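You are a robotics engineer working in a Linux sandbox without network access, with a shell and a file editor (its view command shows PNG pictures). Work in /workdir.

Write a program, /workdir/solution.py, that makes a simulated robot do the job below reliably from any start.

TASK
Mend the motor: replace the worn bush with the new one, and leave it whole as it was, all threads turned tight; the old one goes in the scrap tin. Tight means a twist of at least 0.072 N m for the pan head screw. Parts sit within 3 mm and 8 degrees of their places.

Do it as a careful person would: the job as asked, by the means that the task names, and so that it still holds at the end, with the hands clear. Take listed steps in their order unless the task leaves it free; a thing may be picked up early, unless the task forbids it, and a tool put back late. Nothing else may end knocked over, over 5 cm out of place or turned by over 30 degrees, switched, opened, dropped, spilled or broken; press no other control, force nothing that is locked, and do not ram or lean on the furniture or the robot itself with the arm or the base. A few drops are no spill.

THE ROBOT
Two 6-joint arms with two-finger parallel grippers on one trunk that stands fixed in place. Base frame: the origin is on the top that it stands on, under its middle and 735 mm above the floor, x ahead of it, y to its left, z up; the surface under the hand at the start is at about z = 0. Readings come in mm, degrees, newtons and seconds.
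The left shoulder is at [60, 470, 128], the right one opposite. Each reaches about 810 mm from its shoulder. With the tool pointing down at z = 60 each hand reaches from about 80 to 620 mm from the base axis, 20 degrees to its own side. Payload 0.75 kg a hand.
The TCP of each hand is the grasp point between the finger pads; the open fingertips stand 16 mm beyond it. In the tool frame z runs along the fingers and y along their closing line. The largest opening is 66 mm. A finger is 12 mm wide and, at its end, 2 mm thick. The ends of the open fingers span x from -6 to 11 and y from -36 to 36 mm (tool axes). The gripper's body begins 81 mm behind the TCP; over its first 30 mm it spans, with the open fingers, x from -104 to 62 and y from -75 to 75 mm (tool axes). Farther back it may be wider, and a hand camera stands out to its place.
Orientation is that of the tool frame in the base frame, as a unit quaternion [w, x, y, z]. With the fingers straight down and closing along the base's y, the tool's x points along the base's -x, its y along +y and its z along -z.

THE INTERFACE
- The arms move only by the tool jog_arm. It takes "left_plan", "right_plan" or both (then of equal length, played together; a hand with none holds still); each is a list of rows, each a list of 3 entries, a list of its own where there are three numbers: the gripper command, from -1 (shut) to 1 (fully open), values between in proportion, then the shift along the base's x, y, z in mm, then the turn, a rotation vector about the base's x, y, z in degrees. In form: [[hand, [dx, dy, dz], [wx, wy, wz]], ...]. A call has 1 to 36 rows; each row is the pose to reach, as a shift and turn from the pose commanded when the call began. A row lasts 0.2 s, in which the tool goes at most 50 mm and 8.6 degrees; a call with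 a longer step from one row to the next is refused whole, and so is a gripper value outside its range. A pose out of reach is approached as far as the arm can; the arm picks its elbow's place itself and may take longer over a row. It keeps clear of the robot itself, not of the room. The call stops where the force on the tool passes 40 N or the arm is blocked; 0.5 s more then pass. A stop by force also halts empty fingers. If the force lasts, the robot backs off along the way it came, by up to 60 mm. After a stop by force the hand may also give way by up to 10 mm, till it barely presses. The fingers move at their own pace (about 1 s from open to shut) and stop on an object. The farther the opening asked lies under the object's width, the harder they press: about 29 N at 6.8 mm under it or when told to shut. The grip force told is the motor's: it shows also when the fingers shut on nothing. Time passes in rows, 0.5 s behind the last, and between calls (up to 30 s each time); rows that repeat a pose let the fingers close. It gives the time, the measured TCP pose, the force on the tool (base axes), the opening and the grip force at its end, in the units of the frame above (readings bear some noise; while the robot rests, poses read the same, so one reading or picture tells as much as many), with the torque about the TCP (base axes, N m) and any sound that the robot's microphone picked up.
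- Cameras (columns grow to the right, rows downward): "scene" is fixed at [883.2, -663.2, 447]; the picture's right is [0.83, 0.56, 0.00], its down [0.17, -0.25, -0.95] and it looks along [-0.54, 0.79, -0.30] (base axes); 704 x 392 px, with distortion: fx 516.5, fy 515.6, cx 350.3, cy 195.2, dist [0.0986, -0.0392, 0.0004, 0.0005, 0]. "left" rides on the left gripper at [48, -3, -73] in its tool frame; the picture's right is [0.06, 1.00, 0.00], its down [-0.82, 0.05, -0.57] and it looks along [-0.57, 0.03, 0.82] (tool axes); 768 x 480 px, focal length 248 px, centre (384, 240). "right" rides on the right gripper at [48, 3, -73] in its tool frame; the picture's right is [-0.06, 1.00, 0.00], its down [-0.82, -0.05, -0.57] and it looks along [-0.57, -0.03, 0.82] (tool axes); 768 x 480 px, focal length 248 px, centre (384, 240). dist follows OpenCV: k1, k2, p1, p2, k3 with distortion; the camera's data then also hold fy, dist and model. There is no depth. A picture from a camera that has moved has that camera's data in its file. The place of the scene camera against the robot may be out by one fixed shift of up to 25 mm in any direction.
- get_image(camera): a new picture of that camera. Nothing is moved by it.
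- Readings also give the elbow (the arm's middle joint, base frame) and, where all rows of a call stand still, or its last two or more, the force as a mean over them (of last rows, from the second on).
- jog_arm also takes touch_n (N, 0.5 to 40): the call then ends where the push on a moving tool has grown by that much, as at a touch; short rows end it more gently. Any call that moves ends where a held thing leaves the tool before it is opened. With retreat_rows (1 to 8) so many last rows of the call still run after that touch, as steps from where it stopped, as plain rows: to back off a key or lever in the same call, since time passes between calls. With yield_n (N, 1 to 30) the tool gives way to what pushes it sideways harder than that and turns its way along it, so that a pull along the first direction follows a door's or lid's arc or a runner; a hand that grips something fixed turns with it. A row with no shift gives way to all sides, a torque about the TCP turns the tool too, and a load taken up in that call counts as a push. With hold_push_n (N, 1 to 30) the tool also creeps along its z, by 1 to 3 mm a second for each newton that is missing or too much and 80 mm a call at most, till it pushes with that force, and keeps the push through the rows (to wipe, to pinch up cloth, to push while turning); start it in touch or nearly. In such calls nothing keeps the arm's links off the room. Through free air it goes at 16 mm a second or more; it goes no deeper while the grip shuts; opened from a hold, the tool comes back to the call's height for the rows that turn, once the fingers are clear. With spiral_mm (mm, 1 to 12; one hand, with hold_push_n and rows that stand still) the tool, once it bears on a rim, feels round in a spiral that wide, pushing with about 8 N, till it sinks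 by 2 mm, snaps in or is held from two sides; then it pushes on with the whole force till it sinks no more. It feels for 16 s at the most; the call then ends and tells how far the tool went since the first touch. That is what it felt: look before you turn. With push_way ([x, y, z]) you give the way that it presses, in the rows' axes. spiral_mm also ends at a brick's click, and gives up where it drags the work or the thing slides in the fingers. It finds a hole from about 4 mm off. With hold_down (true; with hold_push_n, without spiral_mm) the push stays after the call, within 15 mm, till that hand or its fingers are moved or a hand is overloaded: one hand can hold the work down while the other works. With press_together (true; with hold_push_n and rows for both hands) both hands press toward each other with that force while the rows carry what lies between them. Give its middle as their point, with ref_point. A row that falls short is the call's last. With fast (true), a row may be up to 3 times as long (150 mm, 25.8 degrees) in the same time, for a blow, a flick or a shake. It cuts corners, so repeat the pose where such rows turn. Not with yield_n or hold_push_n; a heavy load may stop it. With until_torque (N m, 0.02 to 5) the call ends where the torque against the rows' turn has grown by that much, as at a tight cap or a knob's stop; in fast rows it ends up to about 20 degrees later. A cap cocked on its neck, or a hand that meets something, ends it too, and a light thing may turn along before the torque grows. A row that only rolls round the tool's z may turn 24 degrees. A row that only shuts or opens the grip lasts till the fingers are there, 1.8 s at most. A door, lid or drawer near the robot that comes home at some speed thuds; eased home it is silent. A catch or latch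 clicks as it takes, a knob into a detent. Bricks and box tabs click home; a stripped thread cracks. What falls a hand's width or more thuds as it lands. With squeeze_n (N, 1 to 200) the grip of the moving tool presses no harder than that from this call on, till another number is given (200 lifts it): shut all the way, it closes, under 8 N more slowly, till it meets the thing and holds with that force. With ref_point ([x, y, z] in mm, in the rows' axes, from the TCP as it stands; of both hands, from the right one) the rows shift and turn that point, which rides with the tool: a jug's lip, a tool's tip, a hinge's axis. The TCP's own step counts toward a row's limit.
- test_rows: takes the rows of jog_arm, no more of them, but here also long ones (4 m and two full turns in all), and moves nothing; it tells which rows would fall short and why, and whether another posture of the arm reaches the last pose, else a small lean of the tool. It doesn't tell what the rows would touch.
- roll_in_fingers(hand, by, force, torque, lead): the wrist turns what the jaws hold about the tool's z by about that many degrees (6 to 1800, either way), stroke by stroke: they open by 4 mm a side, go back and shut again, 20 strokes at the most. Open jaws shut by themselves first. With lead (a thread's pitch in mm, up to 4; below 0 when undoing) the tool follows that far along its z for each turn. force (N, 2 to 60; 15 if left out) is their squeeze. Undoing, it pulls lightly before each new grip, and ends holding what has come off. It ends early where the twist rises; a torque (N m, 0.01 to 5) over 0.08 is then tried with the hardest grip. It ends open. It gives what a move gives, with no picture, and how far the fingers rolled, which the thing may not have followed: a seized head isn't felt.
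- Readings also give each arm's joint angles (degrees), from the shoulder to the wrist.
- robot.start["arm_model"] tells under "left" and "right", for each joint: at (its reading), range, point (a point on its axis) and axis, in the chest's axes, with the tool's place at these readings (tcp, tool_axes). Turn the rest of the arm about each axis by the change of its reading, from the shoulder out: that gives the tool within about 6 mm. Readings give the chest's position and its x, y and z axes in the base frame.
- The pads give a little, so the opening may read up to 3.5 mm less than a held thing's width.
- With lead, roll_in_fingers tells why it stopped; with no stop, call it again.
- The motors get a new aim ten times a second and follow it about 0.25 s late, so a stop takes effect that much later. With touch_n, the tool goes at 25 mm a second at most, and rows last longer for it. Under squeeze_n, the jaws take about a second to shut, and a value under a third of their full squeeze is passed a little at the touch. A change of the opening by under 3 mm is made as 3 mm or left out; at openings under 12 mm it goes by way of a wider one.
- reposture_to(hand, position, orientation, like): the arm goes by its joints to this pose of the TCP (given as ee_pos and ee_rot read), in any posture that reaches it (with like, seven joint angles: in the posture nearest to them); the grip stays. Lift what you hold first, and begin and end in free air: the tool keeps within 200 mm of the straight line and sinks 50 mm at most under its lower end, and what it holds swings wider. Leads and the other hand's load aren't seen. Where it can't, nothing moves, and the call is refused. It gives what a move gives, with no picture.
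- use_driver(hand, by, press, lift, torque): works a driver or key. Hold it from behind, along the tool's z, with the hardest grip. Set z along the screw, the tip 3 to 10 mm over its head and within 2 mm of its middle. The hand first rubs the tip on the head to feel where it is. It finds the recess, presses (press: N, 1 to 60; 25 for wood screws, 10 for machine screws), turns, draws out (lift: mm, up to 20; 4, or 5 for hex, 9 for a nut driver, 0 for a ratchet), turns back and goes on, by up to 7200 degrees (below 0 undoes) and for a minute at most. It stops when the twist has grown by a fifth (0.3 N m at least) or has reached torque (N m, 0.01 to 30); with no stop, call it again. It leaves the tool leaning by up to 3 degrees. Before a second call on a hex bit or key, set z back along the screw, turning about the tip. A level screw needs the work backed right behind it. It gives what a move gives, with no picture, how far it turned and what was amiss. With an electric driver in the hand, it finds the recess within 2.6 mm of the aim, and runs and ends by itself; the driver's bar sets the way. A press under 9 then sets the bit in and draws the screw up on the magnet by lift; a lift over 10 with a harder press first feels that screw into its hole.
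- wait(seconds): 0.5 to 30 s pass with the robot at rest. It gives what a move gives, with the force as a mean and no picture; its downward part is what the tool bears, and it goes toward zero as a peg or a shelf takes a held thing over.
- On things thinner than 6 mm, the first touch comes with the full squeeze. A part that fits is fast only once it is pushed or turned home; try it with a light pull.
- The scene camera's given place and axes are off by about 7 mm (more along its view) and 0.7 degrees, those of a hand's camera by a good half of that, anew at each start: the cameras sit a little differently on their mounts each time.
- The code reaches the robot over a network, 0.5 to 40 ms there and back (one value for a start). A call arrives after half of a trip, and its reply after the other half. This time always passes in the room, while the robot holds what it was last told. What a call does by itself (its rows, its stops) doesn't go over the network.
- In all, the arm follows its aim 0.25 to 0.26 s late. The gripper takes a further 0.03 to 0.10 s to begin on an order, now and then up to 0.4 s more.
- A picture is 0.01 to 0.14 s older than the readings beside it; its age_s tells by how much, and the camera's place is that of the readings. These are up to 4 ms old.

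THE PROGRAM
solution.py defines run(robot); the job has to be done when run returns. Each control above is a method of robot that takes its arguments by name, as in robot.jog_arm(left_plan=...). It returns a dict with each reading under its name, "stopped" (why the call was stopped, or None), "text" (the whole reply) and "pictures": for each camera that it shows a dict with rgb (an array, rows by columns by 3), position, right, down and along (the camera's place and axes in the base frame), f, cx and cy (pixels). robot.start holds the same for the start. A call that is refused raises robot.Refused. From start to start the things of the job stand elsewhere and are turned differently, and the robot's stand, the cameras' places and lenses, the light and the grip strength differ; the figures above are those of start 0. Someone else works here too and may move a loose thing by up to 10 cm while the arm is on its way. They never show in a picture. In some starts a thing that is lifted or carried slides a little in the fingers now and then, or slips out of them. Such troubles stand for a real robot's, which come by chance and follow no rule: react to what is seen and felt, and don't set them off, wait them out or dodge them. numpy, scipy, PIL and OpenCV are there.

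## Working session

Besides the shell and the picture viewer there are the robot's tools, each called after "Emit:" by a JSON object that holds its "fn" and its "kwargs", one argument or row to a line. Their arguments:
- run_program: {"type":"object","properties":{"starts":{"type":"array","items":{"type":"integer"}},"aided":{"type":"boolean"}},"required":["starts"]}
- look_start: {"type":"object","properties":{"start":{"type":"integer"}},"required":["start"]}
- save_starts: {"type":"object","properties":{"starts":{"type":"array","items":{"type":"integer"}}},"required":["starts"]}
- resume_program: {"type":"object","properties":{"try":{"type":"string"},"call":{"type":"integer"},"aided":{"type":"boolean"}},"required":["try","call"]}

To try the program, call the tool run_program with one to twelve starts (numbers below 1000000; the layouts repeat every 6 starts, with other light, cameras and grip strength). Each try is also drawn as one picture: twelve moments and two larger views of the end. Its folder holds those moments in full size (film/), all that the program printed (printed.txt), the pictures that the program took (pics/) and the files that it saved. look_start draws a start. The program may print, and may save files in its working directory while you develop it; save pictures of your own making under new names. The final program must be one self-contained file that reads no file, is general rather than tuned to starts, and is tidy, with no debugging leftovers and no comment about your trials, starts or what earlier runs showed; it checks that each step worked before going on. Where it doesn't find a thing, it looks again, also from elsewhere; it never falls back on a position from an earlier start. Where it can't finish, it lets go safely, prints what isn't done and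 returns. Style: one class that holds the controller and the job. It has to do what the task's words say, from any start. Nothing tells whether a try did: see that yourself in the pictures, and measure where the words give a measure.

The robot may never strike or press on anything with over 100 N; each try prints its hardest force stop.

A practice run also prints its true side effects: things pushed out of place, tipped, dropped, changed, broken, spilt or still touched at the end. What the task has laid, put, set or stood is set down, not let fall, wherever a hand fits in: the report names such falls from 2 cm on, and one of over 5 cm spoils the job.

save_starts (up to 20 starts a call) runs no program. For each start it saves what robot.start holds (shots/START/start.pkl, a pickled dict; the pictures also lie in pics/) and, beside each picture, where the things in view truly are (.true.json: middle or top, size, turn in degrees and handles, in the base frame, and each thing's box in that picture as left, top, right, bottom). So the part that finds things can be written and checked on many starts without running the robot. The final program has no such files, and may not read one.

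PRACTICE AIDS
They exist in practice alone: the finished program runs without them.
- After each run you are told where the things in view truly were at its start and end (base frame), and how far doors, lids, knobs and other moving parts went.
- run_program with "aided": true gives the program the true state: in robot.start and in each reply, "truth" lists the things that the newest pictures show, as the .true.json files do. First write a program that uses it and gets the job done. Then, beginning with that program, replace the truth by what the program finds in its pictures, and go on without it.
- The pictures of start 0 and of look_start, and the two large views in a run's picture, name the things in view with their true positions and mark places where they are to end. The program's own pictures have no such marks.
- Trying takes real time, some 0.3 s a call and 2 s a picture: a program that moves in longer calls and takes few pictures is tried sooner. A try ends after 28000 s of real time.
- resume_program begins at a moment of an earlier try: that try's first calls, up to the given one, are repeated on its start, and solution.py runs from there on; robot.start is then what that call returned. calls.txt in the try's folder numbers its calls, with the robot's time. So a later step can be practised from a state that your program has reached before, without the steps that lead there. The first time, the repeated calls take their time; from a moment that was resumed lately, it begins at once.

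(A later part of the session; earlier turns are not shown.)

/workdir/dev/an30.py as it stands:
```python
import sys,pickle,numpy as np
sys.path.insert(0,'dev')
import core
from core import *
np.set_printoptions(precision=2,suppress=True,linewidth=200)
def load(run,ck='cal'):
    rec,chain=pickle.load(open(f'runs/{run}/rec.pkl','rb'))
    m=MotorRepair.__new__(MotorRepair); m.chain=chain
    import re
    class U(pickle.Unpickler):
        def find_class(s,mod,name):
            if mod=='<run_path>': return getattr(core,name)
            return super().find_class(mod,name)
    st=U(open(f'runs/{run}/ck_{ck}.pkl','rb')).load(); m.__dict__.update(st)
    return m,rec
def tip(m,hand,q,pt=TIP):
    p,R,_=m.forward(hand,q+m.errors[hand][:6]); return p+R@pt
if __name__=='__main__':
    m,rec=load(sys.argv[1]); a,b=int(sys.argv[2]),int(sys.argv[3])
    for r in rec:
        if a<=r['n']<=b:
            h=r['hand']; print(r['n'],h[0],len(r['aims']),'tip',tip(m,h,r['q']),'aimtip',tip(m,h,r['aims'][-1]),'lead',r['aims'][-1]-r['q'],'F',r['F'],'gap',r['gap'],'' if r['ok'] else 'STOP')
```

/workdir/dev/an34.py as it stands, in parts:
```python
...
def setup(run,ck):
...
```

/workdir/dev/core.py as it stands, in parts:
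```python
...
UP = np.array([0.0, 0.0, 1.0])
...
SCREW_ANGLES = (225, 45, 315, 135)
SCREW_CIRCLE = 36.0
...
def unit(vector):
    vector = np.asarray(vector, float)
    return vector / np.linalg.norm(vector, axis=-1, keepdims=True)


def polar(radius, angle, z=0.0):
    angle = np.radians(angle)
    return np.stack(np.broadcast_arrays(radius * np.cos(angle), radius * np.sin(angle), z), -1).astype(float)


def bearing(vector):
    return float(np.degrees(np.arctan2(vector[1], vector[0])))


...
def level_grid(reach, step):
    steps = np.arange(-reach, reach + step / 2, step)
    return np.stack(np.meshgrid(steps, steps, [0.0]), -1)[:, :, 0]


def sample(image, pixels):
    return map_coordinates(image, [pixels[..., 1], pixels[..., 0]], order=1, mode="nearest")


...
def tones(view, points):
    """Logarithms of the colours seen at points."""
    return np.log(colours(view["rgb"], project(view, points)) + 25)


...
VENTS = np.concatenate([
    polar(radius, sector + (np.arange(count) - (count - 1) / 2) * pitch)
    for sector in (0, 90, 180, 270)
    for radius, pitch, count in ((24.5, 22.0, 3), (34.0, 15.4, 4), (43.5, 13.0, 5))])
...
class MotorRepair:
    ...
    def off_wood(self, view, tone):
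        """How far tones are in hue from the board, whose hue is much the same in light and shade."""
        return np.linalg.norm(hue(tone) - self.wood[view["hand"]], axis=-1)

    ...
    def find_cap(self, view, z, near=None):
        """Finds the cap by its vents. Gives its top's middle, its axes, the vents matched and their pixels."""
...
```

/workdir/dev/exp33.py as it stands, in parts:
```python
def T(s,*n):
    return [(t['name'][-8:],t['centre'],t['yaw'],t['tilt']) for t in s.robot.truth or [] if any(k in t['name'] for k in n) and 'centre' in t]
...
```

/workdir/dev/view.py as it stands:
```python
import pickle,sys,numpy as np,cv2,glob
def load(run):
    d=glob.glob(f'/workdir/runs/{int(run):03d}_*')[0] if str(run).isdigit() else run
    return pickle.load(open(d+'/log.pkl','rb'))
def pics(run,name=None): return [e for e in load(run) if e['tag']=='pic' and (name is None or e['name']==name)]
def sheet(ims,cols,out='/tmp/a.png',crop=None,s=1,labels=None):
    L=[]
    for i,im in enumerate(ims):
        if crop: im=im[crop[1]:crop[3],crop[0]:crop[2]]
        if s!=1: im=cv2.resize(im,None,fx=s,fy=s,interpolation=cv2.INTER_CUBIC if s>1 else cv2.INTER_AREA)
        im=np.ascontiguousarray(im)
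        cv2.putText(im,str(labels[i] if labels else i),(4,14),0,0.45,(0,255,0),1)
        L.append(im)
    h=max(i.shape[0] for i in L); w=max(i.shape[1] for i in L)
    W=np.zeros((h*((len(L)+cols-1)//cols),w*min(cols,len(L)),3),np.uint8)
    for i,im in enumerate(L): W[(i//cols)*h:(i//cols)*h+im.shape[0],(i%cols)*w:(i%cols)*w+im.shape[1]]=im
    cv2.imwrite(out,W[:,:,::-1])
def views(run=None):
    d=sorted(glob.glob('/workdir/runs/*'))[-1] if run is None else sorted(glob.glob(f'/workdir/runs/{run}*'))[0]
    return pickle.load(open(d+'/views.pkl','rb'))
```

View /tmp/a.png

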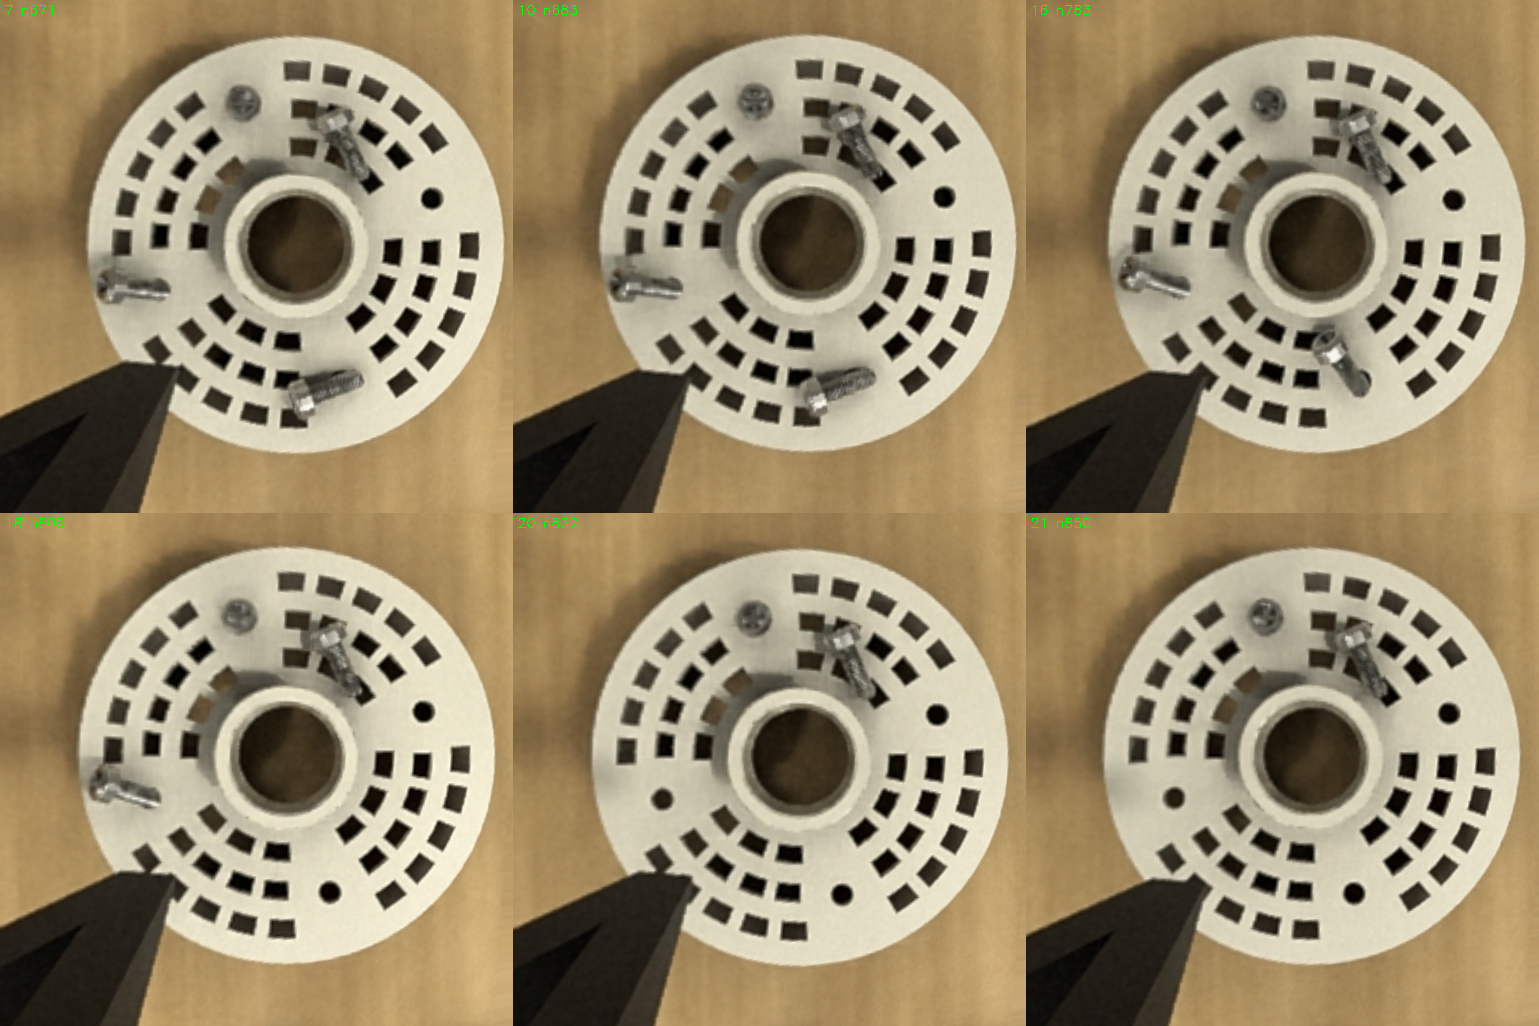

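```bash
cd /workdir
cat > dev/an35.py <<'E'
import sys,time; sys.path.insert(0,'dev')
from an34 import *
m,V=setup('060_start105','parked')
def match_screw2(points, evidence, known):
    (along, across), best = np.moveaxis(level_grid(20, 0.5), -1, 0)[:2], (-np.inf,)
    ways = unit([points[0, 1] - points[0, 0], points[1, 0] - points[0, 0]])
    seen, known = np.float32(evidence * known), np.float32(known)
    def mean(mask):
        mask=np.float32(mask)/mask.sum()
        return (cv2.filter2D(seen, -1, mask,borderType=0)+0.3*0.1)/(cv2.filter2D(known, -1, mask,borderType=0)+0.1)
    for cos, sin, _ in polar(1, np.arange(0, 360, 4)):
        back, side = -along * cos - across * sin, np.abs(across * cos - along * sin)
        shape = np.uint8((back > -2.2) & (back < 16) & (side < np.where(back < 2.2, 4.5, 2.5)))
        band = cv2.dilate(shape, np.ones((9, 9))) - cv2.dilate(shape, np.ones((3, 3)))
        score = 0.4*mean(shape*(back<2.2))+0.6*mean(shape*(back>=2.2))-mean(band)
        best = max(best, (score.max(), np.unravel_index(score.argmax(), score.shape), (cos, sin) @ ways), key=lambda entry: entry[0])
    score, cell, axis = best
    return score, points[cell], axis, cell
ims=[]
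for k in [0,1,7,8,10,11,13,14,15,16,18,20,21,24,28,33]:
    v=V[k]; near=np.r_[(467,-280,53) if k<3 else (498,-311,53)]
    f=m.find_cap(v,53,near); top,axes=f[:2]
    grid = level_grid(56, 0.5)
    points = top + grid @ axes.T
    tone = tones(v, points).mean(2)
    shade = cv2.resize(cv2.blur(percentile_filter(tone[::4, ::4], 70, 11), (5, 5)), tone.shape) - tone
    solid = np.abs(np.linalg.norm(grid, axis=-1) - 35) < 16
    for vent in VENTS:
        solid &= (np.abs((grid - vent) @ unit(vent)) > 3.0) | (np.abs((grid - vent) @ np.cross(UP, unit(vent))) > 3.9)
    for hole in polar(SCREW_CIRCLE, SCREW_ANGLES):
        apart = np.linalg.norm(grid - 1.015 * hole, axis=-1)
        core, rim, clutter = shade[apart < 2].mean(), shade[np.abs(apart - 3.7) < 0.5].mean(), np.mean(shade[np.abs(apart - 7.7) < 1.2] > 0.25)
        if rim > 0.14 and core < 1.4 and clutter < 0.05: solid &= apart > 6.5
        elif rim<0.14: solid &= apart > 3.8
    solid &= cv2.dilate(np.uint8(cv2.erode(np.float32(shade),np.ones((13,13)))>0.8),np.ones((25,25)))==0
    solid &= ~((points[...,0]<top[0]-22)&(points[...,1]<top[1]-24))
    dark=np.clip((shade-0.11)/0.16,0,1)*solid
    ev=cv2.morphologyEx(np.float32(dark),cv2.MORPH_CLOSE,cv2.getStructuringElement(cv2.MORPH_ELLIPSE,(9,9)))
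    im=np.dstack([ev*255*solid,ev*255*solid,np.where(solid,ev*255,120)]).astype(np.uint8); im=cv2.resize(im,None,fx=1.7,fy=1.7,interpolation=0)
    out=[]
    kn=solid.copy()
    for it in range(4):
        s,h,a,cell=match_screw2(points,ev,kn)
        out.append((round(float(s),2),(h-top)[:2].round(1).tolist(),round(bearing(a))))
        d=axes.T@a; p=np.array(cell[::-1])*1.7
        cv2.line(im,tuple(p.astype(int)),tuple((p-d[:2]*32*1.7).astype(int)),(255,0,0) if it==0 else (0,200,0),1); cv2.circle(im,tuple(p.astype(int)),4,(255,0,0),1)
        kn&=np.linalg.norm(points-(h-7*a),axis=-1)>12
    print(k,out); ims.append(im)
sheet(ims,4)
E
python3 dev/an35.py
```

```text
0 [(0.67, [-44.2, -17.9], -173), (0.65, [-20.5, 9.9], 87), (0.73, [-14.3, 16.4], -157), (0.63, [7.6, -38.4], -145)]
1 [(0.69, [-19.0, -44.9], -113), (0.68, [-2.7, 21.8], 23), (0.65, [-20.8, 10.6], 83), (0.64, [6.4, -35.4], -157)]
7 [(0.66, [-46.5, -9.2], 169), (0.66, [-20.4, 8.5], 97), (0.68, [-17.5, 15.4], -159), (0.65, [12.1, 25.3], -43)]
8 [(0.67, [12.0, 25.3], -42), (0.65, [-17.0, 15.2], -158), (0.63, [1.2, -39.1], -154), (0.6, [-47.4, -9.9], 174)]
10 [(0.7, [-46.9, -9.1], 170), (0.68, [12.0, 25.3], -42), (0.66, [-22.8, 3.5], 126), (0.71, [-17.3, 14.7], -158)]
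11 [(0.7, [-46.5, -9.2], 169), (0.66, [6.9, 31.8], 129), (0.65, [-23.0, 4.2], 125), (0.69, [-17.0, 15.2], -159)]
13 [(0.68, [-46.5, -8.0], 165), (0.66, [7.0, 31.7], 129), (0.65, [-22.8, 3.6], 125), (0.7, [-17.0, 15.2], -159)]
14 [(0.69, [-46.5, -8.0], 165), (0.67, [12.1, 25.2], -43), (0.65, [-20.1, 9.0], 93), (0.7, [-14.7, 17.5], -171)]
15 [(0.7, [-46.3, -7.4], 161), (0.67, [1.5, -25.9], 137), (0.66, [-16.9, 15.3], -159), (0.72, [-17.2, -3.1], -71)]
16 [(0.7, [-46.6, -7.4], 165), (0.66, [2.8, -25.1], 129), (0.65, [-17.0, 15.0], -159), (0.71, [-22.1, 5.2], 113)]
18 [(0.72, [-46.2, -6.4], 160), (0.65, [-19.8, 8.6], 92), (0.67, [-14.5, 17.7], -176), (0.6, [12.8, 19.2], 100)]
20 [(0.68, [-20.1, 9.0], 92), (0.67, [-14.6, 17.3], -172), (0.62, [14.3, 18.5], 92), (0.66, [11.7, 23.2], -48)]
21 [(0.68, [-20.4, 8.5], 96), (0.68, [-17.1, 15.8], -164), (0.62, [10.8, 23.7], -52), (0.62, [13.0, 19.2], 100)]
24 [(0.65, [-20.2, 8.9], 92), (0.66, [-7.2, 17.4], 16), (0.61, [14.7, 17.1], 96), (0.6, [9.3, 28.4], 76)]
28 [(0.65, [-19.8, 8.5], 93), (0.67, [-14.1, 17.4], -175), (0.63, [13.4, 29.1], 21), (0.63, [16.8, 15.0], 85)]
33 [(0.65, [-22.9, 3.7], 124), (0.67, [-18.5, 12.1], -144), (0.32, [-1.7, 11.7], -104), (0.25, [-25.4, -5.2], 124)]
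```

View /tmp/a.png

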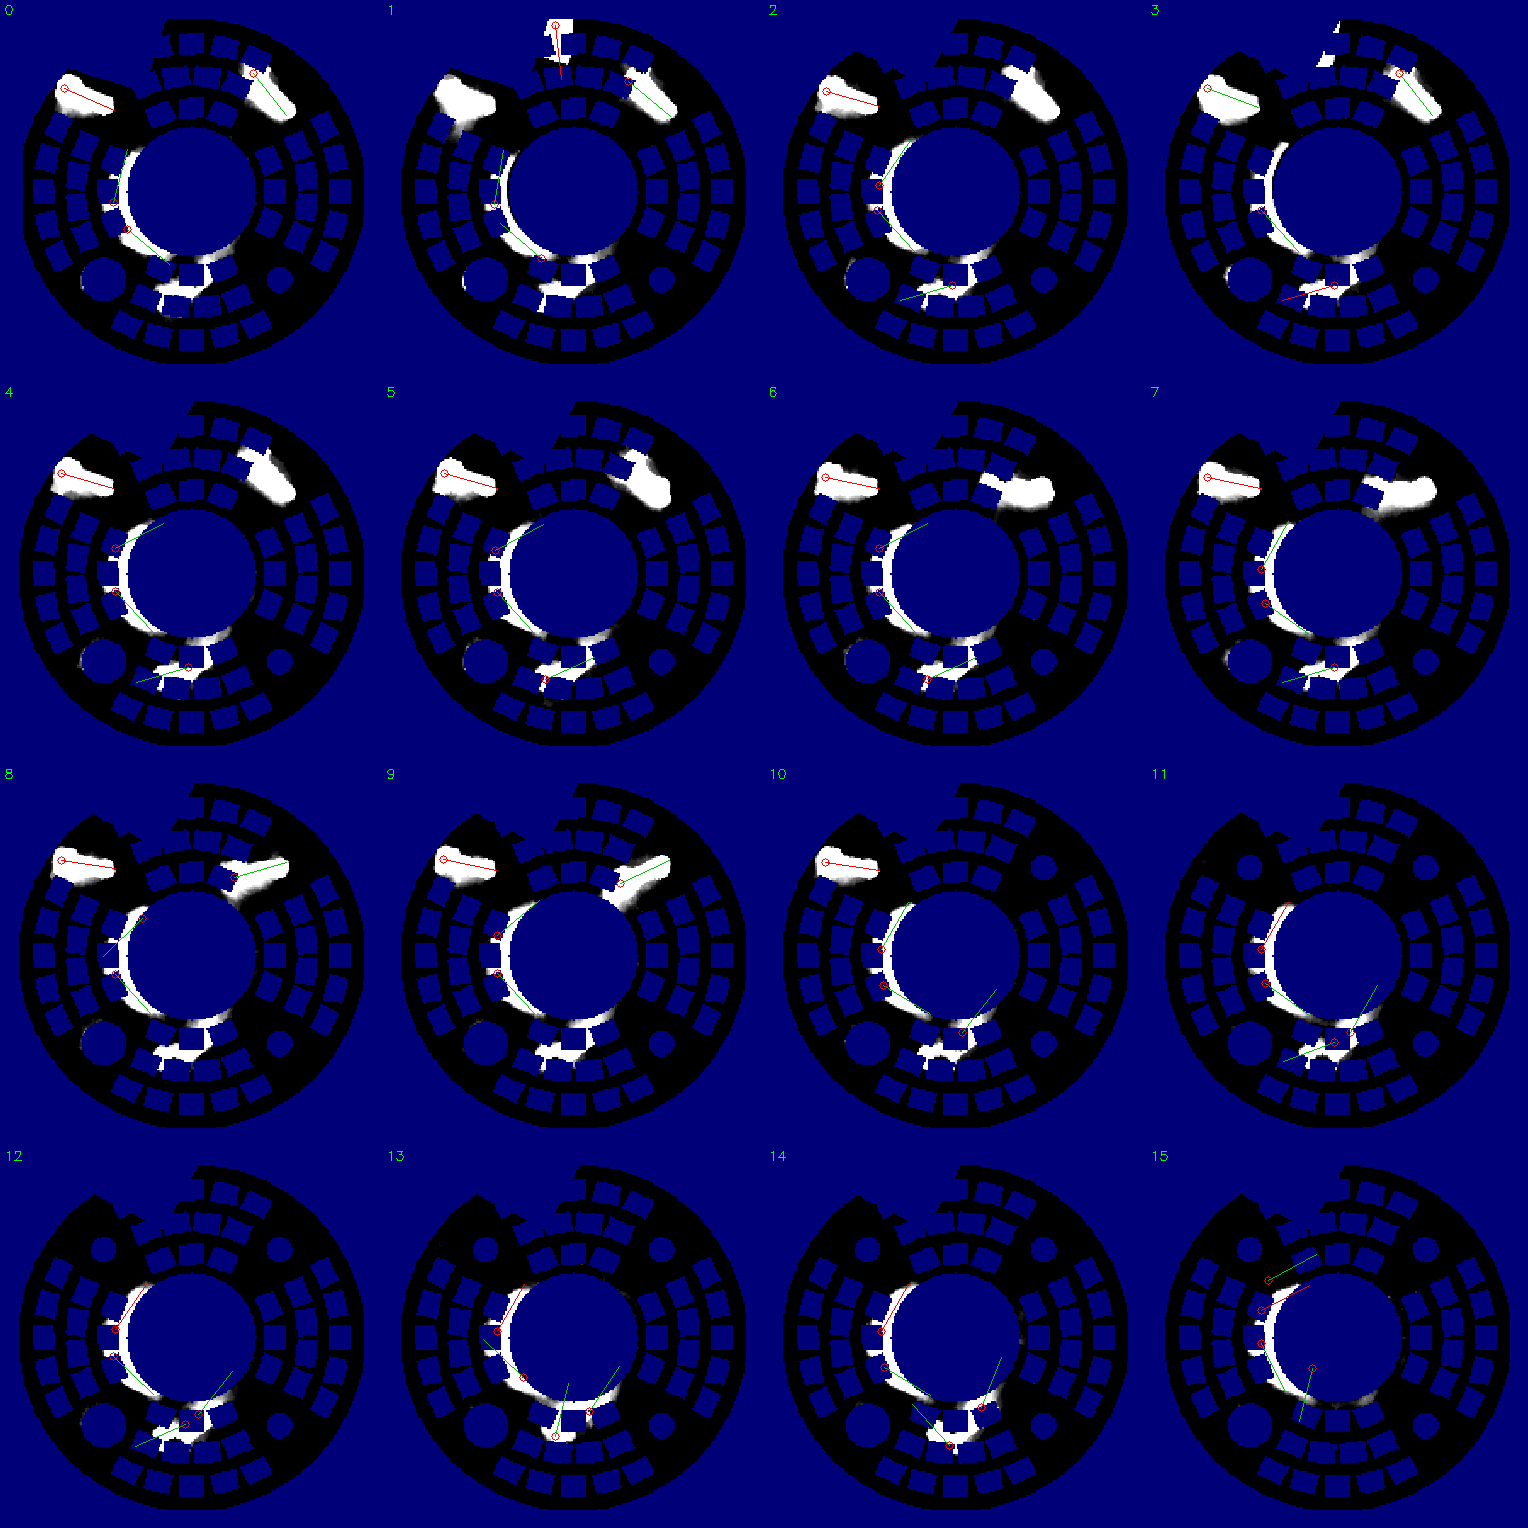

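```bash
cd /workdir; cat > dev/an35.py <<'E'
import sys,time; sys.path.insert(0,'dev')
from an34 import *
from scipy.ndimage import grey_closing
m,V=setup('060_start105','parked')
def match_screw2(points, evidence):
    (along, across), best = np.moveaxis(level_grid(20, 0.5), -1, 0)[:2], (-np.inf,)
    ways = unit([points[0, 1] - points[0, 0], points[1, 0] - points[0, 0]])
    for cos, sin, _ in polar(1, np.arange(0, 360, 4)):
        back, side = -along * cos - across * sin, np.abs(across * cos - along * sin)
        shape = np.uint8((back > -2.2) & (back < 16) & (side < np.where(back < 2.2, 4.5, 2.5)))
        band = cv2.dilate(shape, np.ones((11, 11))) - cv2.dilate(shape, np.ones((3, 3)))
        score = (cv2.filter2D(np.float32(evidence), -1, np.float32(shape))
                 - cv2.filter2D(np.float32(np.maximum(evidence,0)), -1, np.float32(band)) / 2) / shape.sum()
        best = max(best, (score.max(), np.unravel_index(score.argmax(), score.shape), (cos, sin) @ ways), key=lambda entry: entry[0])
    score, cell, axis = best
    return score, points[cell], axis, cell
ims=[]
for k in [0,2,7,8,10,11,13,14,15,16,18,20,21,24,28,33]:
    v=V[k]; near=np.r_[(467,-280,53) if k<3 else (498,-311,53)]
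    f=m.find_cap(v,53,near); top,axes=f[:2]
    grid = level_grid(56, 0.5); radius=np.linalg.norm(grid,axis=-1)
    points = top + grid @ axes.T
    tone = tones(v, points)
    circles = tones(v, top + polar(np.arange(0,56,.5)[:,None], np.arange(-180,181)) @ axes.T).mean(2)
    lit = grey_closing(circles,(1,70),mode='wrap')
    shade = sample(lit, np.stack([np.degrees(np.arctan2(grid[...,1],grid[...,0]))+180, 2*radius],-1)) - tone.mean(2)
    inside = np.min([np.maximum(np.abs((grid - vent) @ unit(vent))-2.2, np.abs((grid - vent) @ np.cross(UP, unit(vent)))-3.0) for vent in VENTS],0)
    solid=(inside>0.8)&(radius<51)
    seated=np.zeros_like(solid); H=[]
    for hole in polar(SCREW_CIRCLE, SCREW_ANGLES):
        apart = np.linalg.norm(grid - 1.015 * hole, axis=-1)
        core, rim, clutter = shade[apart < 2].mean(), shade[np.abs(apart - 3.7) < 0.5].mean(), np.mean(shade[np.abs(apart - 7.7) < 1.2] > 0.25)
        H.append(np.round([core,rim,clutter],2).tolist())
        if rim > 0.14 and core < 1.4 and clutter < 0.05: seated |= apart < 6.5
        elif rim<0.14: seated |= apart < 3.8
    finger=((points[...,0]<top[0]-22)&(points[...,1]<top[1]-24))
    dark=np.clip((shade-0.13)/0.16,0,1)*solid
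    ev=2*cv2.morphologyEx(np.float32(dark),cv2.MORPH_CLOSE,cv2.getStructuringElement(cv2.MORPH_ELLIPSE,(7,7)))-1
    ev=ev*solid
    through=(shade>1.35)|(m.off_wood(v,tone)<0.13)
    ev=np.where(through&~solid,-1,np.where(inside<-0.7,0.3,ev))
    ev[seated|finger|(radius<17)]=-1
    im=np.dstack([(ev+1)*127]*3).astype(np.uint8); im=cv2.resize(im,None,fx=1.7,fy=1.7,interpolation=0)
    out=[]
    for it in range(4):
        s,h,a,cell=match_screw2(points,ev)
        out.append((round(float(s),2),(h-top)[:2].round(1).tolist(),round(bearing(a))))
        d=axes.T@a; p=np.array(cell[::-1])*1.7
        if s>0.1: cv2.line(im,tuple(p.astype(int)),tuple((p-d[:2]*32*1.7).astype(int)),(255,0,0) if it==0 else (0,200,0),1); cv2.circle(im,tuple(p.astype(int)),4,(255,0,0),1)
        ev[np.linalg.norm(points-(h-7*a),axis=-1)<12]=-1
    print(k,out); print('     ',H); ims.append(im)
sheet(ims,4)
E
python3 dev/an35.py
```

```text
0 [(0.77, [-45.3, -18.0], -173), (0.71, [7.7, -37.9], -149), (0.44, [3.3, 31.4], 135), (-0.13, [13.9, 40.2], -17)]
      [[0.53, 0.27, 0.2], [1.69, 0.04, 0.0], [0.79, 0.56, 0.21], [0.83, 0.51, 0.0]]
2 [(0.72, [-33.1, -19.2], -25), (0.72, [18.8, -30.8], 27), (0.42, [2.9, 31.5], 135), (-0.13, [-4.3, 20.1], 35)]
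      [[0.68, 0.3, 0.53], [1.75, 0.04, 0.0], [0.75, 0.62, 0.21], [0.74, 0.47, 0.01]]
7 [(0.77, [-47.6, -7.0], 161), (0.72, [1.6, -38.2], -159), (0.43, [8.0, 30.6], 125), (-0.12, [-18.8, 13.8], -159)]
      [[0.61, 0.28, 0.2], [1.9, 0.04, 0.0], [0.76, 0.53, 0.2], [0.74, 0.45, 0.02]]
8 [(0.74, [-47.6, -8.1], 166), (0.7, [0.9, -38.5], -158), (0.43, [7.3, 31.5], 126), (-0.07, [-17.9, 15.6], -162)]
      [[0.48, 0.29, 0.26], [1.73, 0.05, 0.0], [0.75, 0.55, 0.21], [0.75, 0.46, 0.02]]
10 [(0.82, [-47.8, -8.6], 170), (0.71, [12.4, -33.5], 26), (0.44, [8.0, 30.7], 126), (-0.14, [20.3, 37.4], -26)]
      [[0.52, 0.25, 0.17], [1.91, 0.03, 0.0], [0.63, 0.56, 0.2], [0.69, 0.43, 0.01]]
11 [(0.82, [-47.6, -8.1], 165), (0.7, [11.9, -31.1], 33), (0.44, [7.4, 31.5], 125), (-0.0, [-19.5, 13.6], -159)]
      [[0.57, 0.22, 0.19], [1.89, 0.03, 0.0], [0.95, 0.36, 0.22], [0.63, 0.46, 0.01]]
13 [(0.81, [-47.6, -8.0], 165), (0.69, [12.7, -32.7], -23), (0.43, [7.4, 31.5], 125), (-0.14, [20.4, 37.3], -27)]
      [[0.53, 0.24, 0.17], [1.93, 0.04, 0.0], [0.99, 0.34, 0.2], [0.71, 0.46, 0.0]]
14 [(0.83, [-47.6, -8.0], 165), (0.68, [12.5, -33.1], -39), (0.42, [8.6, 30.4], 121), (-0.09, [-19.0, 14.6], -159)]
      [[0.41, 0.26, 0.17], [1.84, 0.04, 0.0], [0.71, 0.35, 0.18], [0.88, 0.51, 0.03]]
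15 [(0.85, [-47.2, -7.0], 161), (0.8, [1.5, -25.9], 137), (0.41, [8.6, 30.4], 121), (-0.14, [20.5, 37.3], -27)]
      [[0.4, 0.26, 0.16], [1.91, 0.03, 0.0], [0.74, 0.2, 0.15], [0.74, 0.43, 0.0]]
16 [(0.83, [-47.5, -7.0], 165), (0.76, [3.0, -24.6], 125), (0.39, [7.6, 31.0], 125), (-0.07, [-18.4, 14.6], -159)]
      [[0.53, 0.26, 0.18], [1.8, 0.04, 0.0], [0.69, 0.27, 0.11], [0.91, 0.54, 0.0]]
18 [(0.83, [-47.3, -6.4], 160), (0.35, [9.4, 30.0], 116), (0.02, [-17.4, 14.2], -160), (-0.15, [21.0, 37.0], -28)]
      [[0.55, 0.24, 0.17], [1.98, 0.04, 0.0], [2.0, 0.04, 0.0], [0.67, 0.51, 0.0]]
20 [(0.36, [9.0, 29.8], 120), (-0.07, [-18.0, 15.2], -164), (-0.15, [21.2, 36.9], -28), (-0.18, [-37.7, 21.7], 68)]
      [[1.41, 0.05, 0.0], [1.98, 0.04, 0.0], [1.97, 0.05, 0.0], [0.72, 0.59, 0.0]]
21 [(0.39, [7.2, 30.7], 128), (-0.05, [-18.2, 14.7], -160), (-0.15, [21.2, 36.9], -28), (-0.18, [-39.2, 19.0], -124)]
      [[1.38, 0.04, 0.0], [1.89, 0.03, 0.0], [1.98, 0.04, 0.0], [0.8, 0.55, 0.0]]
24 [(0.47, [8.0, 26.9], 112), (-0.11, [-19.2, 14.1], -160), (-0.14, [21.2, 36.9], -28), (-0.18, [-37.8, 21.6], 68)]
      [[1.34, 0.05, 0.0], [1.9, 0.04, 0.0], [1.91, 0.04, 0.0], [0.79, 0.47, 0.0]]
28 [(0.39, [17.7, 22.3], -27), (-0.03, [-19.0, 14.3], -159), (-0.18, [-37.9, 21.3], 69), (-0.18, [12.6, 41.9], -7)]
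      [[1.33, 0.05, 0.0], [1.85, 0.04, 0.0], [1.94, 0.03, 0.0], [0.86, 0.53, 0.0]]
33 [(-0.18, [-37.7, 21.7], 68), (-0.19, [13.1, 41.7], -8), (-0.19, [-19.4, 13.7], -160), (-0.2, [-24.0, 35.9], 40)]
      [[1.36, 0.04, 0.0], [1.93, 0.03, 0.0], [1.91, 0.04, 0.0], [0.76, 0.55, 0.0]]
```

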